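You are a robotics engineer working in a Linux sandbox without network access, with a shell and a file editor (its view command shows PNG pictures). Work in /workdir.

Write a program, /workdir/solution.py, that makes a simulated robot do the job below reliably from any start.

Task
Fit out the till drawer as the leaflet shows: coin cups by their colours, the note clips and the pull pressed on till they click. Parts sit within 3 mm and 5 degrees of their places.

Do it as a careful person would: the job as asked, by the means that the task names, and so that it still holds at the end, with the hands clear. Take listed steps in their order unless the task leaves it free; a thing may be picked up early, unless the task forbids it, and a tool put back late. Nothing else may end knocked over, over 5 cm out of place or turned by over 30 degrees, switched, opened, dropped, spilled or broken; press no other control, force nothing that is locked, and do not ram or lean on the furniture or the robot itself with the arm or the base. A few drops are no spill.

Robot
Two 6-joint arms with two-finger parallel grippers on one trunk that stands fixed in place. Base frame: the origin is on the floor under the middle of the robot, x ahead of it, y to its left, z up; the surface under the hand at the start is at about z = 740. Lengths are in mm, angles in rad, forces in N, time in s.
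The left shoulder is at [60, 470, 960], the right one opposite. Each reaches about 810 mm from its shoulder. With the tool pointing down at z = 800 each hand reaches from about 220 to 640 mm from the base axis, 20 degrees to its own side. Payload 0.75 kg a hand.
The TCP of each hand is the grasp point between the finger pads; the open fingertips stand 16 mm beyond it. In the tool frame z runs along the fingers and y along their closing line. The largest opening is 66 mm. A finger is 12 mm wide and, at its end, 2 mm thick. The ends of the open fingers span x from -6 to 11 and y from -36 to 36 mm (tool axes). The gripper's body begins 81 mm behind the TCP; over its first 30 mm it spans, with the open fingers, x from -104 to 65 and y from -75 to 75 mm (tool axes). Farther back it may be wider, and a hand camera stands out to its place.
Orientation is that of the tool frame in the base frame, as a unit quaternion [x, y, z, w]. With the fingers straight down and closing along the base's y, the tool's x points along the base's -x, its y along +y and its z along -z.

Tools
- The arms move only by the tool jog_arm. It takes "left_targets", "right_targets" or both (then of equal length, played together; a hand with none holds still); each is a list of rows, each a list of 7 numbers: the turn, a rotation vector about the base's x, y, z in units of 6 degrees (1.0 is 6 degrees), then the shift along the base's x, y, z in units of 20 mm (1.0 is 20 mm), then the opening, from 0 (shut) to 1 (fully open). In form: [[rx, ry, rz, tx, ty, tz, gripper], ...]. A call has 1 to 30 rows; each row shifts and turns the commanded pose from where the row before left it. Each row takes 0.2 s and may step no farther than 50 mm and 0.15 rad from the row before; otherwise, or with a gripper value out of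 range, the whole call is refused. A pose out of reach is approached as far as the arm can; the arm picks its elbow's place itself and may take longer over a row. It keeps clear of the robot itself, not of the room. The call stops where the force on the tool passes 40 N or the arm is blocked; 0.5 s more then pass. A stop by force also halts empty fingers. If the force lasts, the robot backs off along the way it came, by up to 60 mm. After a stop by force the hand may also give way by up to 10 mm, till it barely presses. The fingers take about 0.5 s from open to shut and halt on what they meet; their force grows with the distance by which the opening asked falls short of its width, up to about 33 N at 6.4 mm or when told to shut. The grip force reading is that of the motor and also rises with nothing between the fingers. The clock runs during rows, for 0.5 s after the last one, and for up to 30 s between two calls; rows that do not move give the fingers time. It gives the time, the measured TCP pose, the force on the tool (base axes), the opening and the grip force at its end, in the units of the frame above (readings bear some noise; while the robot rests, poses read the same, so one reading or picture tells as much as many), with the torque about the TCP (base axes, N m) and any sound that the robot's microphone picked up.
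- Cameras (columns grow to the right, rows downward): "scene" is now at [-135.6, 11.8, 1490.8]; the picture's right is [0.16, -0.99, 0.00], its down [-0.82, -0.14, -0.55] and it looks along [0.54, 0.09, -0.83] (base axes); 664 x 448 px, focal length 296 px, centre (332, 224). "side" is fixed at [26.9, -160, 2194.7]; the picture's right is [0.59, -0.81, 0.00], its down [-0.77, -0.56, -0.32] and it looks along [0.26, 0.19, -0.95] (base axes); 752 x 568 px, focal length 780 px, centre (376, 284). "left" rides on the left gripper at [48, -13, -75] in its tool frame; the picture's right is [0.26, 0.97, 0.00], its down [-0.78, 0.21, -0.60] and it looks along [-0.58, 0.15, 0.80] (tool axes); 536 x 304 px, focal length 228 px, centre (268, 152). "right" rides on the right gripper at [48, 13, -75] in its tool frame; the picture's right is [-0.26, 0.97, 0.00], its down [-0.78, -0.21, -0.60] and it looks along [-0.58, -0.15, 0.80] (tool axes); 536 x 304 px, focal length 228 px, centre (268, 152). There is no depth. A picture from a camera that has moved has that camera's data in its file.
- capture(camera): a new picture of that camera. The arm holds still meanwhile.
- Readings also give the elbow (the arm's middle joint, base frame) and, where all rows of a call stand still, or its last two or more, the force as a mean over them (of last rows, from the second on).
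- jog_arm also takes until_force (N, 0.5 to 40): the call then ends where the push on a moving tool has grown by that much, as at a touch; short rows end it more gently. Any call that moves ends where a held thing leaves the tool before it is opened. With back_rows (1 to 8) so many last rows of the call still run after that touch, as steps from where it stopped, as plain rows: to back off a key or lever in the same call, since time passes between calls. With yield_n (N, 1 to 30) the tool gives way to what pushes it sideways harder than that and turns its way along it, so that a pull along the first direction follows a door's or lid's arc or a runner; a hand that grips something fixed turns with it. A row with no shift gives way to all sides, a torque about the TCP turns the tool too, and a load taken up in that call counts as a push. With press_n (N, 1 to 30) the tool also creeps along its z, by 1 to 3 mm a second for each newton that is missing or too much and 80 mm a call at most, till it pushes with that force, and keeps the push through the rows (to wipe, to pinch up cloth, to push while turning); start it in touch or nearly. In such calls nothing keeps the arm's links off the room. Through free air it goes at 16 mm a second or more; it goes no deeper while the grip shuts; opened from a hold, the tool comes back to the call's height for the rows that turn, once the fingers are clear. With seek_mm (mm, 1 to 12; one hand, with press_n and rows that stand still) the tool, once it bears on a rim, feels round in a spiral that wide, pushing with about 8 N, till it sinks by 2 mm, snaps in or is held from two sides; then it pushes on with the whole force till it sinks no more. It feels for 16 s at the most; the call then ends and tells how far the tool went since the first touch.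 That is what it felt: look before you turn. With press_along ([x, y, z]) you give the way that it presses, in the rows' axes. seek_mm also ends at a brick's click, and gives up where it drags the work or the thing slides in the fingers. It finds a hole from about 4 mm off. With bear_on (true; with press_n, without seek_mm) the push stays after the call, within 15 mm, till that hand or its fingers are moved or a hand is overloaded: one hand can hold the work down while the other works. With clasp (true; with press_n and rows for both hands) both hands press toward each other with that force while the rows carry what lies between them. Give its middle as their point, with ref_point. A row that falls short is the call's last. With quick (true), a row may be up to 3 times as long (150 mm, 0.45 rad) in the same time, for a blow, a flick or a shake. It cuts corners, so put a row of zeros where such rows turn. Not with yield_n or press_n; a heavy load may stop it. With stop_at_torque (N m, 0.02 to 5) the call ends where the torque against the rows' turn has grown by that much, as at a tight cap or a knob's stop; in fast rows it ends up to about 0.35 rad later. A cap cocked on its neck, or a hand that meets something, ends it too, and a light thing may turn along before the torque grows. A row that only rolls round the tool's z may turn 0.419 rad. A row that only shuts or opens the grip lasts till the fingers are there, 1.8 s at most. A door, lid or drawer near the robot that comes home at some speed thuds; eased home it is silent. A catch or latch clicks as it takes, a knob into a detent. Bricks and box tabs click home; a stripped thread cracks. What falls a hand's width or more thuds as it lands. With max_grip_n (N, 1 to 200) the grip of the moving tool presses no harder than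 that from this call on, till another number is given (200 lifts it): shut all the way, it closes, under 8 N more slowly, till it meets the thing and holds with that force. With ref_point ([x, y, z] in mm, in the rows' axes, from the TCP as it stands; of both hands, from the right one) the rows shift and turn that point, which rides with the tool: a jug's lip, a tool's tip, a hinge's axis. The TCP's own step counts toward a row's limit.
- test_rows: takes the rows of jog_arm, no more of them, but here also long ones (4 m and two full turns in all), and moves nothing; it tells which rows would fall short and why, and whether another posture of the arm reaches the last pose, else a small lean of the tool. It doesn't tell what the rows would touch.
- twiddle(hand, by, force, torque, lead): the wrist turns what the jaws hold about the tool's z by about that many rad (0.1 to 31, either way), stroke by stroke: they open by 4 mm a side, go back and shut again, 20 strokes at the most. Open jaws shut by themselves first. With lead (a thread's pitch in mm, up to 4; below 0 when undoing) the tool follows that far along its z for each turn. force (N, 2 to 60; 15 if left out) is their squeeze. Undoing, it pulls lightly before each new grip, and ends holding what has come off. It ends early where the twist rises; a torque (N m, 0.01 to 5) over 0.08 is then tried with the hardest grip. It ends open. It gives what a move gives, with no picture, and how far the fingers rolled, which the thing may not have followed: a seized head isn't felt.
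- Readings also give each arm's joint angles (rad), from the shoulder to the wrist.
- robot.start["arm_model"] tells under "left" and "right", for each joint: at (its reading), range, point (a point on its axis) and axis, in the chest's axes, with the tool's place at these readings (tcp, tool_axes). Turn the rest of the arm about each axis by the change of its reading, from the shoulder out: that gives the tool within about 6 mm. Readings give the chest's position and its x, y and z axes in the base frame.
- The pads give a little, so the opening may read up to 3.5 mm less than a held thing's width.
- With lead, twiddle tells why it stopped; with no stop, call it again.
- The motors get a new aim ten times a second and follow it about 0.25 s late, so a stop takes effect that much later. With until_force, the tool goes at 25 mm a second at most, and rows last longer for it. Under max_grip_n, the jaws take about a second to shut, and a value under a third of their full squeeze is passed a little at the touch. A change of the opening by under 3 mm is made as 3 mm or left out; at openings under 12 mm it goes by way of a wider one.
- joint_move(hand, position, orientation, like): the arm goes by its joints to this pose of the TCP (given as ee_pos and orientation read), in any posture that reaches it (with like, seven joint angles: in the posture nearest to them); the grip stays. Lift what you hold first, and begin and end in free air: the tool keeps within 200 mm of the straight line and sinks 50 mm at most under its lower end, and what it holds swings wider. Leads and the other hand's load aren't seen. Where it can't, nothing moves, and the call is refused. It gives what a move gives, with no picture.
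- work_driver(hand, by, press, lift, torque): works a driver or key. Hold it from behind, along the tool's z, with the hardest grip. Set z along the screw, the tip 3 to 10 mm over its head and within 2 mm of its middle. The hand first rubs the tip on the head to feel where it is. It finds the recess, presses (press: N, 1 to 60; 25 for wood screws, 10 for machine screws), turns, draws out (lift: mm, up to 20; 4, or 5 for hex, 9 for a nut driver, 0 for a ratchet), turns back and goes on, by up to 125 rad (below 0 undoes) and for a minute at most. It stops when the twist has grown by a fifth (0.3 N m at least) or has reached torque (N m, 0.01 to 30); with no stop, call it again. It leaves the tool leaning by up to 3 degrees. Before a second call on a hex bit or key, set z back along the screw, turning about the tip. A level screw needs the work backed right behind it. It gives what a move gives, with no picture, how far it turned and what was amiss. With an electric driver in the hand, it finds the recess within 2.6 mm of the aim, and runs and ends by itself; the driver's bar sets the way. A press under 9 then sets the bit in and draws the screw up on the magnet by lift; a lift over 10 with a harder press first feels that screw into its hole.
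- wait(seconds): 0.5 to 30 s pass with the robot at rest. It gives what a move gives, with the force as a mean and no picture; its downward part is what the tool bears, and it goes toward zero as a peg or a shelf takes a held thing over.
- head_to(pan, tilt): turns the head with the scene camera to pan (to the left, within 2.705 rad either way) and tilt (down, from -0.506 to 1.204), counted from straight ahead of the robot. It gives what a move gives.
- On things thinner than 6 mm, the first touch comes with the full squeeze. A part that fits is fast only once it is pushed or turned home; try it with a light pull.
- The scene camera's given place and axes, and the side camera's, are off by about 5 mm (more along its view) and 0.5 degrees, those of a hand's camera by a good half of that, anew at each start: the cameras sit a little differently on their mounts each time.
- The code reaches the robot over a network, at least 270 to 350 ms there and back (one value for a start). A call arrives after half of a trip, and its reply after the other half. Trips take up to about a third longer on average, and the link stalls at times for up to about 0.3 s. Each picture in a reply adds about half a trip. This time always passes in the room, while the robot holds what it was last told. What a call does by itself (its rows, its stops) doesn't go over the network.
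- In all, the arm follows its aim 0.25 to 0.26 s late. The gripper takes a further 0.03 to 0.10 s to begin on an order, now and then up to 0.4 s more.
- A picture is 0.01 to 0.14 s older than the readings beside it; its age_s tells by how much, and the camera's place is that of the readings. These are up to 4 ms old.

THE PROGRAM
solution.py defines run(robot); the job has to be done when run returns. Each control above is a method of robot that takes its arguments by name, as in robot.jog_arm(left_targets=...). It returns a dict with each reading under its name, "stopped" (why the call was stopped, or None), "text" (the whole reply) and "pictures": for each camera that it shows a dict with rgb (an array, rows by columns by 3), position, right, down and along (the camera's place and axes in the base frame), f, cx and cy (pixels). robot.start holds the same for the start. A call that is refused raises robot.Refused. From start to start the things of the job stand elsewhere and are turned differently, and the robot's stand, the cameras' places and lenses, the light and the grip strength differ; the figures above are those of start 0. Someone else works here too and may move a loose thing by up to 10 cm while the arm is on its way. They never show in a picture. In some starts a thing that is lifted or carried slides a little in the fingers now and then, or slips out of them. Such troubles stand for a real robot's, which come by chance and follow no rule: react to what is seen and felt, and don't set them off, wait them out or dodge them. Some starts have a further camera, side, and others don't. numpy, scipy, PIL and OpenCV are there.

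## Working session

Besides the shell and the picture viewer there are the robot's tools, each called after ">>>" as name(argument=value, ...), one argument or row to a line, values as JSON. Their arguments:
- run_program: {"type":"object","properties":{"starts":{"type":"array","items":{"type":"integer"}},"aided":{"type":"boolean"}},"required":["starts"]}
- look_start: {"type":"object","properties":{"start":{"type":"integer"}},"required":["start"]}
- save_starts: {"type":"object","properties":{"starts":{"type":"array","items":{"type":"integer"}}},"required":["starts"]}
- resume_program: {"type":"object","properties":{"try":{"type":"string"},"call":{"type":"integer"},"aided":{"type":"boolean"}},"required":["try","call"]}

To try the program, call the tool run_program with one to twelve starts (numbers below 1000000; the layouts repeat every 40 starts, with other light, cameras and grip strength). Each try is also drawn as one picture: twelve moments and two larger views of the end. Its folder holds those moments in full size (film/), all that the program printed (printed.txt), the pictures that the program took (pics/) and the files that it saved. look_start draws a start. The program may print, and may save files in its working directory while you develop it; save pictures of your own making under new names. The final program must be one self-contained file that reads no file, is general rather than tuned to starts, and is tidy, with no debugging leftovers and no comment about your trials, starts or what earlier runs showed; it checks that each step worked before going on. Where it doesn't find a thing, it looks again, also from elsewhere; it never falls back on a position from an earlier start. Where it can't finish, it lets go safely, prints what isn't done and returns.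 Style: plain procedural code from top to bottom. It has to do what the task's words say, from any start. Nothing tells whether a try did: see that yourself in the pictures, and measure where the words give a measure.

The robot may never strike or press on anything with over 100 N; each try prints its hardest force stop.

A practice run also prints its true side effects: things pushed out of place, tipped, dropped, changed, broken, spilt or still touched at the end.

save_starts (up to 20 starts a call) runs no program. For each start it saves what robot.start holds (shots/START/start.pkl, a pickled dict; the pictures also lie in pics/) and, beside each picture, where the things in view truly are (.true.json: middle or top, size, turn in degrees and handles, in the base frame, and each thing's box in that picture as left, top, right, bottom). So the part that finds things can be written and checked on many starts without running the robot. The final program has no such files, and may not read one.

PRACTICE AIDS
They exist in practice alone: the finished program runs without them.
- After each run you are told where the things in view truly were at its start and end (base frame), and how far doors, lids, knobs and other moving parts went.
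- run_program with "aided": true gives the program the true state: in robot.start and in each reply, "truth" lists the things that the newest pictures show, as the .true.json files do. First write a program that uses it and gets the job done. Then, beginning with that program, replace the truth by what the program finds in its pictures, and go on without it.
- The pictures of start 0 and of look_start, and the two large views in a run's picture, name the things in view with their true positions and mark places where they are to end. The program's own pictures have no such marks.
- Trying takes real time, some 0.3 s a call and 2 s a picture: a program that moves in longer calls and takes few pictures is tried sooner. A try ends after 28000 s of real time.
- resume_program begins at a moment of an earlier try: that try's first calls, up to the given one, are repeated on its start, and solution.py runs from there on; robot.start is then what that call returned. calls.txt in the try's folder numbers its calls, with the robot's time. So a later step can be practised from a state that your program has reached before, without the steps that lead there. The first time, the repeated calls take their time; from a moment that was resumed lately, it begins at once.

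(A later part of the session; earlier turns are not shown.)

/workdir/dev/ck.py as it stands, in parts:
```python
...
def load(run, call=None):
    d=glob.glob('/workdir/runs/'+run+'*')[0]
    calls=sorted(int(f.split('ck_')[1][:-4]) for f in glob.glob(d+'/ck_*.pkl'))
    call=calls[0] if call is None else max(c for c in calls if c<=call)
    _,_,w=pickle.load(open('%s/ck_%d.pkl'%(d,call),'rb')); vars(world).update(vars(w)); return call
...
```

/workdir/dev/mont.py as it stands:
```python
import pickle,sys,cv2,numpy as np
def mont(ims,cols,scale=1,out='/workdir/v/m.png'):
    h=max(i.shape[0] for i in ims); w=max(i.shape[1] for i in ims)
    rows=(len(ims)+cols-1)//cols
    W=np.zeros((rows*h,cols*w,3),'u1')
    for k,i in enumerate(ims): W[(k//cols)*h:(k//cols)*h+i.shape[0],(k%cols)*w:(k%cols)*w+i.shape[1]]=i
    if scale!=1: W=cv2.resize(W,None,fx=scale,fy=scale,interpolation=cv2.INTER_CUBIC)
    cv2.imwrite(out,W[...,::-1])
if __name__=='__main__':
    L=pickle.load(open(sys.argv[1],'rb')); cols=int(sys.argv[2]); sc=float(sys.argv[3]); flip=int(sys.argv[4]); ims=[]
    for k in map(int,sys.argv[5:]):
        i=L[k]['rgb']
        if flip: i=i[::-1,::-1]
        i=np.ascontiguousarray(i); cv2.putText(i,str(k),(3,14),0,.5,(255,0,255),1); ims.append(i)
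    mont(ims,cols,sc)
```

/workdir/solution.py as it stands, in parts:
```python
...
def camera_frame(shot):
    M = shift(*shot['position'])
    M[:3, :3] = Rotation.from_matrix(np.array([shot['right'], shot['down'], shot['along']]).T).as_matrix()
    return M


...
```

View /workdir/runs/063_start288/film.png

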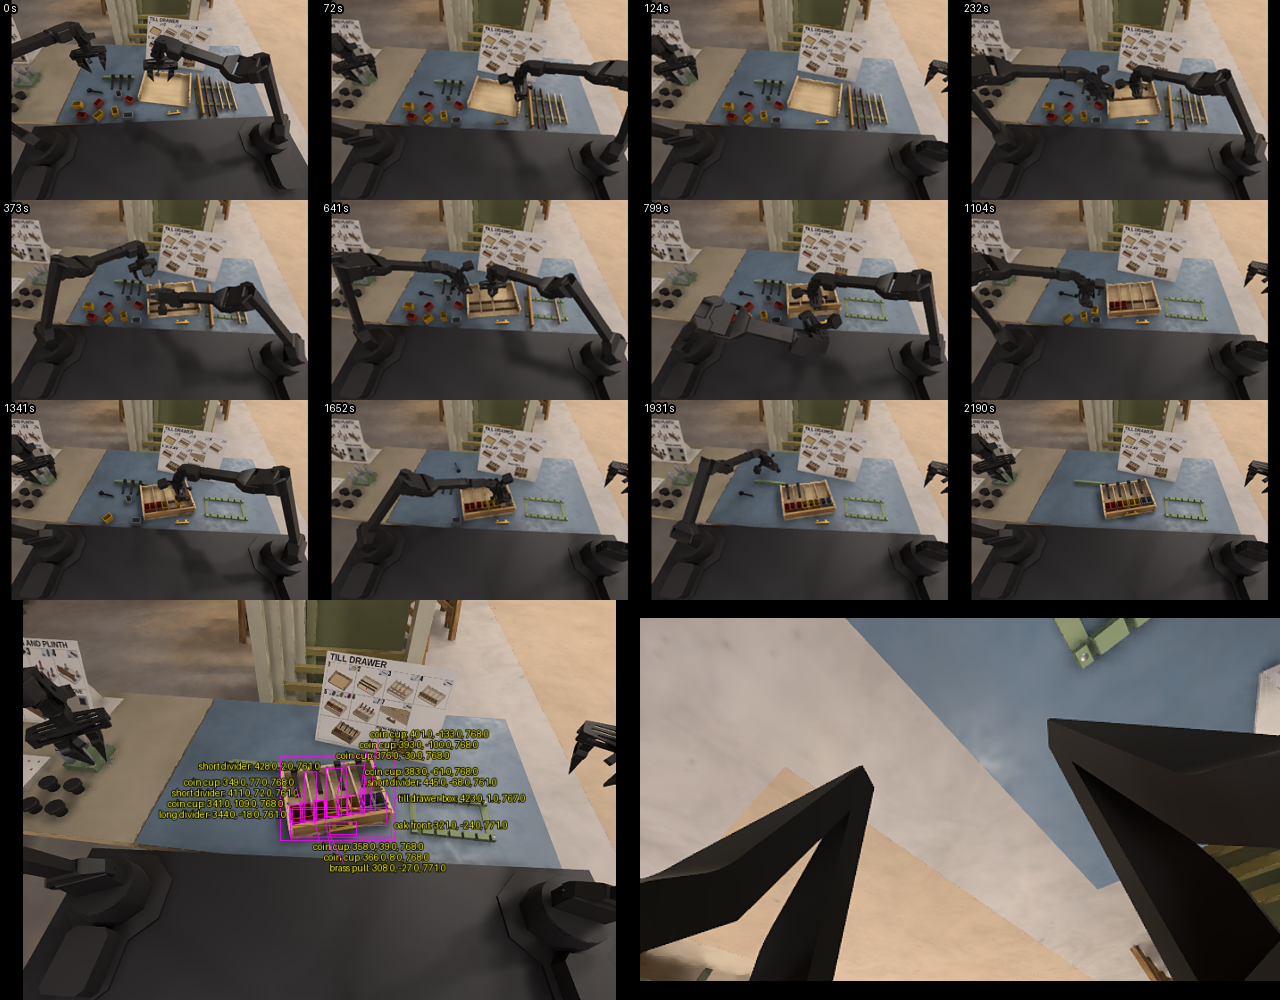

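```bash
cd /workdir/dev && cat > around.py <<'EOF'
from mont import *
import glob,os,json
ims=[]
for s,lo,hi in ((288,664,700),(283,690,727)):
    fs=[(int(os.path.basename(f).split('_')[0]),f) for f in glob.glob('/workdir/runs/063_start%d/pics/*.png'%s)]
    fs=sorted(x for x in fs if lo<=x[0]<=hi)[-8:]
    for n,f in fs:
        i=cv2.resize(cv2.imread(f)[...,::-1].copy(),(400,228)); j=json.load(open(f[:-3]+'json'))
        cv2.putText(i,'%d %s'%(s,os.path.basename(f)[:-4]),(3,16),0,.55,(255,0,255),2); ims.append(i); print(s,os.path.basename(f),j['position'],j['along'])
mont(ims,4)
EOF
python3 around.py; sed -n '676,702p' /workdir/runs/063_start288/calls.txt | tr '\n' ';'; echo; sed -n '/^def jog/,/^def park/p' /workdir/solution.py | head -150
```

```text
288 678_left.png [422.5, 95.6, 963.0] [-0.1334, -0.3588, -0.9239]
288 683_left.png [355.5, 119.4, 865.7] [0.3364, -0.9161, 0.2182]
288 685_right.png [382.7, -140.5, 883.4] [0.434, 0.8829, 0.1793]
288 687_right.png [382.7, -110.6, 887.7] [0.4291, 0.8827, 0.1918]
288 695_right.png [366.5, -106.5, 938.7] [0.039, 0.5961, -0.8019]
288 697_right.png [368.8, -114.7, 919.2] [0.0383, 0.5884, -0.8076]
288 698_scene.png [-131.2, 3.7, 1494.8] [0.5957, 0.0294, -0.8027]
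288 700_scene.png [-131.2, 3.7, 1494.8] [0.5957, 0.0294, -0.8027]
283 709_right.png [417.3, 41.1, 935.0] [-0.2921, -0.5348, -0.7928]
283 711_right.png [251.8, 54.1, 908.9] [0.5663, -0.5557, -0.6087]
283 713_right.png [483.9, 5.3, 925.8] [-0.3095, -0.2976, -0.9031]
283 716_left.png [402.8, 490.9, 933.4] [-0.0364, 0.4107, -0.911]
283 718_left.png [401.3, 492.6, 895.5] [-0.0342, 0.4118, -0.9107]
283 721_left.png [400.5, 489.4, 937.8] [-0.0233, 0.4132, -0.9104]
283 723_left.png [377.8, 461.3, 909.3] [0.0186, 0.5646, -0.8251]
283 726_scene.png [-131.0, 4.0, 1495.1] [0.5982, 0.0311, -0.8008]
676 1407.7 s jog_arm;677 1408.0 s capture;678 1412.3 s jog_arm;679 1412.7 s capture;680 1417.8 s jog_arm;681 1418.1 s capture;682 1421.1 s jog_arm;683 1423.8 s jog_arm;684 1424.2 s capture;685 1426.0 s jog_arm;686 1426.4 s capture;687 1428.0 s jog_arm;688 1429.6 s jog_arm;689 1431.3 s jog_arm;690 1433.7 s jog_arm;691 1439.1 s jog_arm;692 1439.5 s capture;693 1441.5 s jog_arm;694 1441.8 s capture;695 1444.7 s jog_arm;696 1445.0 s capture;697 1447.8 s jog_arm;698 1448.2 s capture;699 1451.0 s jog_arm;700 1451.4 s capture;701 1454.2 s jog_arm;702 1454.5 s capture;
def jog(arm, path, learning=1., **options):
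    """Goes through a path of the joints."""
    rows = rows_along(arm, path)
    for k in range(0, len(rows), 30):
        send((arm, rows[k:k + 30]), **options)
    learn_sag(arm, learning)


def standing(arm, count=1):
    return arm, count * [[0] * 6 + [arm.opening / 66]]


def set_fingers(arm, opening, **options):
    arm.opening = min(opening, 66.)
    send(standing(arm), **options)


def press(arm, way, force, reach):
    """Goes on along a direction, by that many mm or so, till the tool pushes with the force."""
    ahead = forward(arm.side, backward(arm.side, shift(*20 * way) @ arm.M) - arm.offset - arm.slack)
    way = unit(gap(forward(arm.side, arm.q), ahead)[:3])
    send(standing(arm, min(30, 8 + int(reach / 3))), press_n=force, press_along=way.tolist())


def paced(side, path, pace):
    """Cuts a path into rows of about that many mm, with a gentle start and end."""
    frames = forward(side, path.T)
    done = np.cumsum([0] + [max(norm(twist[:3]), 300 * norm(twist[3:]), 1e-6) for twist in map(gap, frames, frames[1:])])
    steps = np.r_[.5, np.ones(int(done[-1] / pace)), .5]
    return np.transpose([np.interp(np.cumsum(steps) / steps.sum() * done[-1], done, q) for q in path.T])


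def between(start, goal, count=12):
    twist, shares = gap(start, goal), np.linspace(0, 1, count)[:, None]
    frames = np.tile(start, (count, 1, 1))
    frames[:, :3, :3] = Rotation.from_rotvec(shares * twist[3:]).as_matrix() @ start[:3, :3]
    frames[:, :3, 3] += shares * twist[:3]
    return frames


def wanted(arm):
    """The tool frame that was last asked for; in free air, the one that was reached."""
    return forward(arm.side, arm.want + arm.offset + arm.slack)


def slide(arm, M, pace=12, **options):
    """Leads the tool straight to a frame."""
    path = backward(arm.side, between(wanted(arm), M))
    if np.abs(np.diff(path, axis=0)).max() > .4:
        raise Trouble('the wrist would have to turn over')
    jog(arm, paced(arm.side, np.clip(path, JOINT_LOW - .1, JOINT_HIGH + .1), pace), **options)


def settle(arm, M, way, learning):
    """Draws back and comes to a tool frame along a direction, so that each joint has taken up its friction."""
    if norm(gap(arm.M, M) * [1, 1, 1, 150, 150, 150]) > 80:
        raise Trouble('the hand is too far from where it should be')
    q = backward(arm.side, M)
    back = backward(arm.side, shift(*-14 * way) @ M) - q
    back = np.copysign(np.maximum(np.abs(back), [.012, .022, .018, .016, .016, .02]), back)
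    jog(arm, q + np.outer([1, *np.linspace(1, 0, 8)], back), learning)


def lift(arm, height=HOVER):
    slide(arm, shift(z=height) @ arm.M, 15)


def keeps_over_table(arm, path):
    """Whether a held part comes no nearer to the table's edge on the way than it has to."""
    inside = over_table((forward(arm.side, path.T) @ arm.held.M)[:, :3, 3]) if arm.held else [np.inf]
    return min(inside) > min(inside[0], inside[-1], 100) - 8


def route(arm, goal):
    """A path of the joints that keeps clear of everything."""
    start = backward(arm.side, arm.M)
    ends = arm_room(arm, np.array([start, goal]))
    for attempt in range(60):
        stops = [start, goal]
        if attempt:
            rise = shift(*rng.normal(size=2) * 2 * attempt, rng.uniform(15, 40 + 12 * min(attempt, 16)))
            first, last = (backward(arm.side, rise @ forward(arm.side, q)) for q in stops)
            middle = (first + last) / 2 + rng.normal(size=6) * min(.015 * attempt, .5)
            stops[1:1] = np.clip([first, middle, last], np.maximum(JOINT_LOW, [-9, -9, .65, -9, -9, -9]), JOINT_HIGH)
        path = np.vstack([np.linspace(a, b, 10) for a, b in zip(stops, stops[1:])])
        probes = paced(arm.side, path, 25)
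        ahead = 25 * np.arange(len(probes))
        needed = np.minimum(20, np.minimum(ends[0] + .1 * ahead, ends[1] + .1 * ahead[::-1]) - 2)
        if (attempt > 30 or keeps_over_table(arm, path)) and (arm_room(arm, probes) > needed).all():
            return path
    raise Trouble('no clear way for the %s arm' % arm.name)


def joint_move(arm, M):
    """After this, the aim that the motors follow is known."""
    aim, before = backward(arm.side, M), arm.q
    try:
        take_readings(world.robot.joint_move(hand=arm.name, position=M[:3, 3].tolist(), like=np.insert(aim, 2, 0).tolist(),
                                             orientation=Rotation.from_matrix(M[:3, :3]).as_quat().tolist()))
    except world.robot.Refused:
        return
    arm.aim, arm.want, arm.way, arm.synced = aim, arm.q, np.clip((arm.q - before) / .005, -1, 1), True
    arm.sag = arm.aim - arm.q - FRICTION * arm.way


def travel(arm, M):
    if not arm.synced:
        joint_move(arm, shift(z=8) @ forward(arm.side, arm.q))
    jog(arm, paced(arm.side, route(arm, backward(arm.side, M)), 32 if arm.held else 42))


def parking(arm):
```

View /workdir/v/m.png

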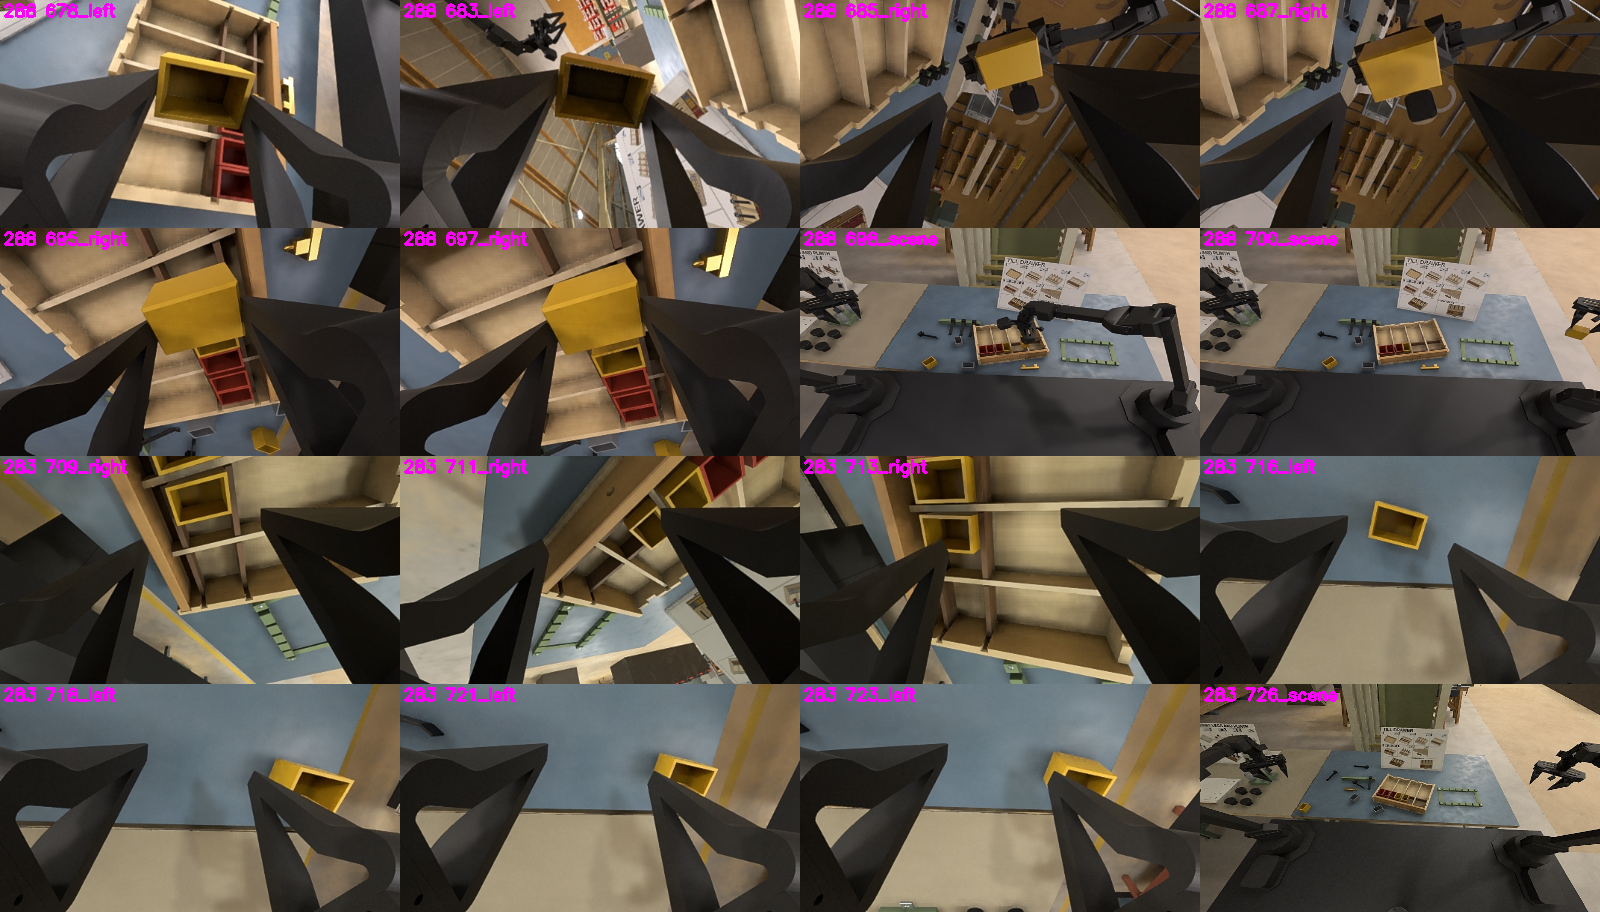

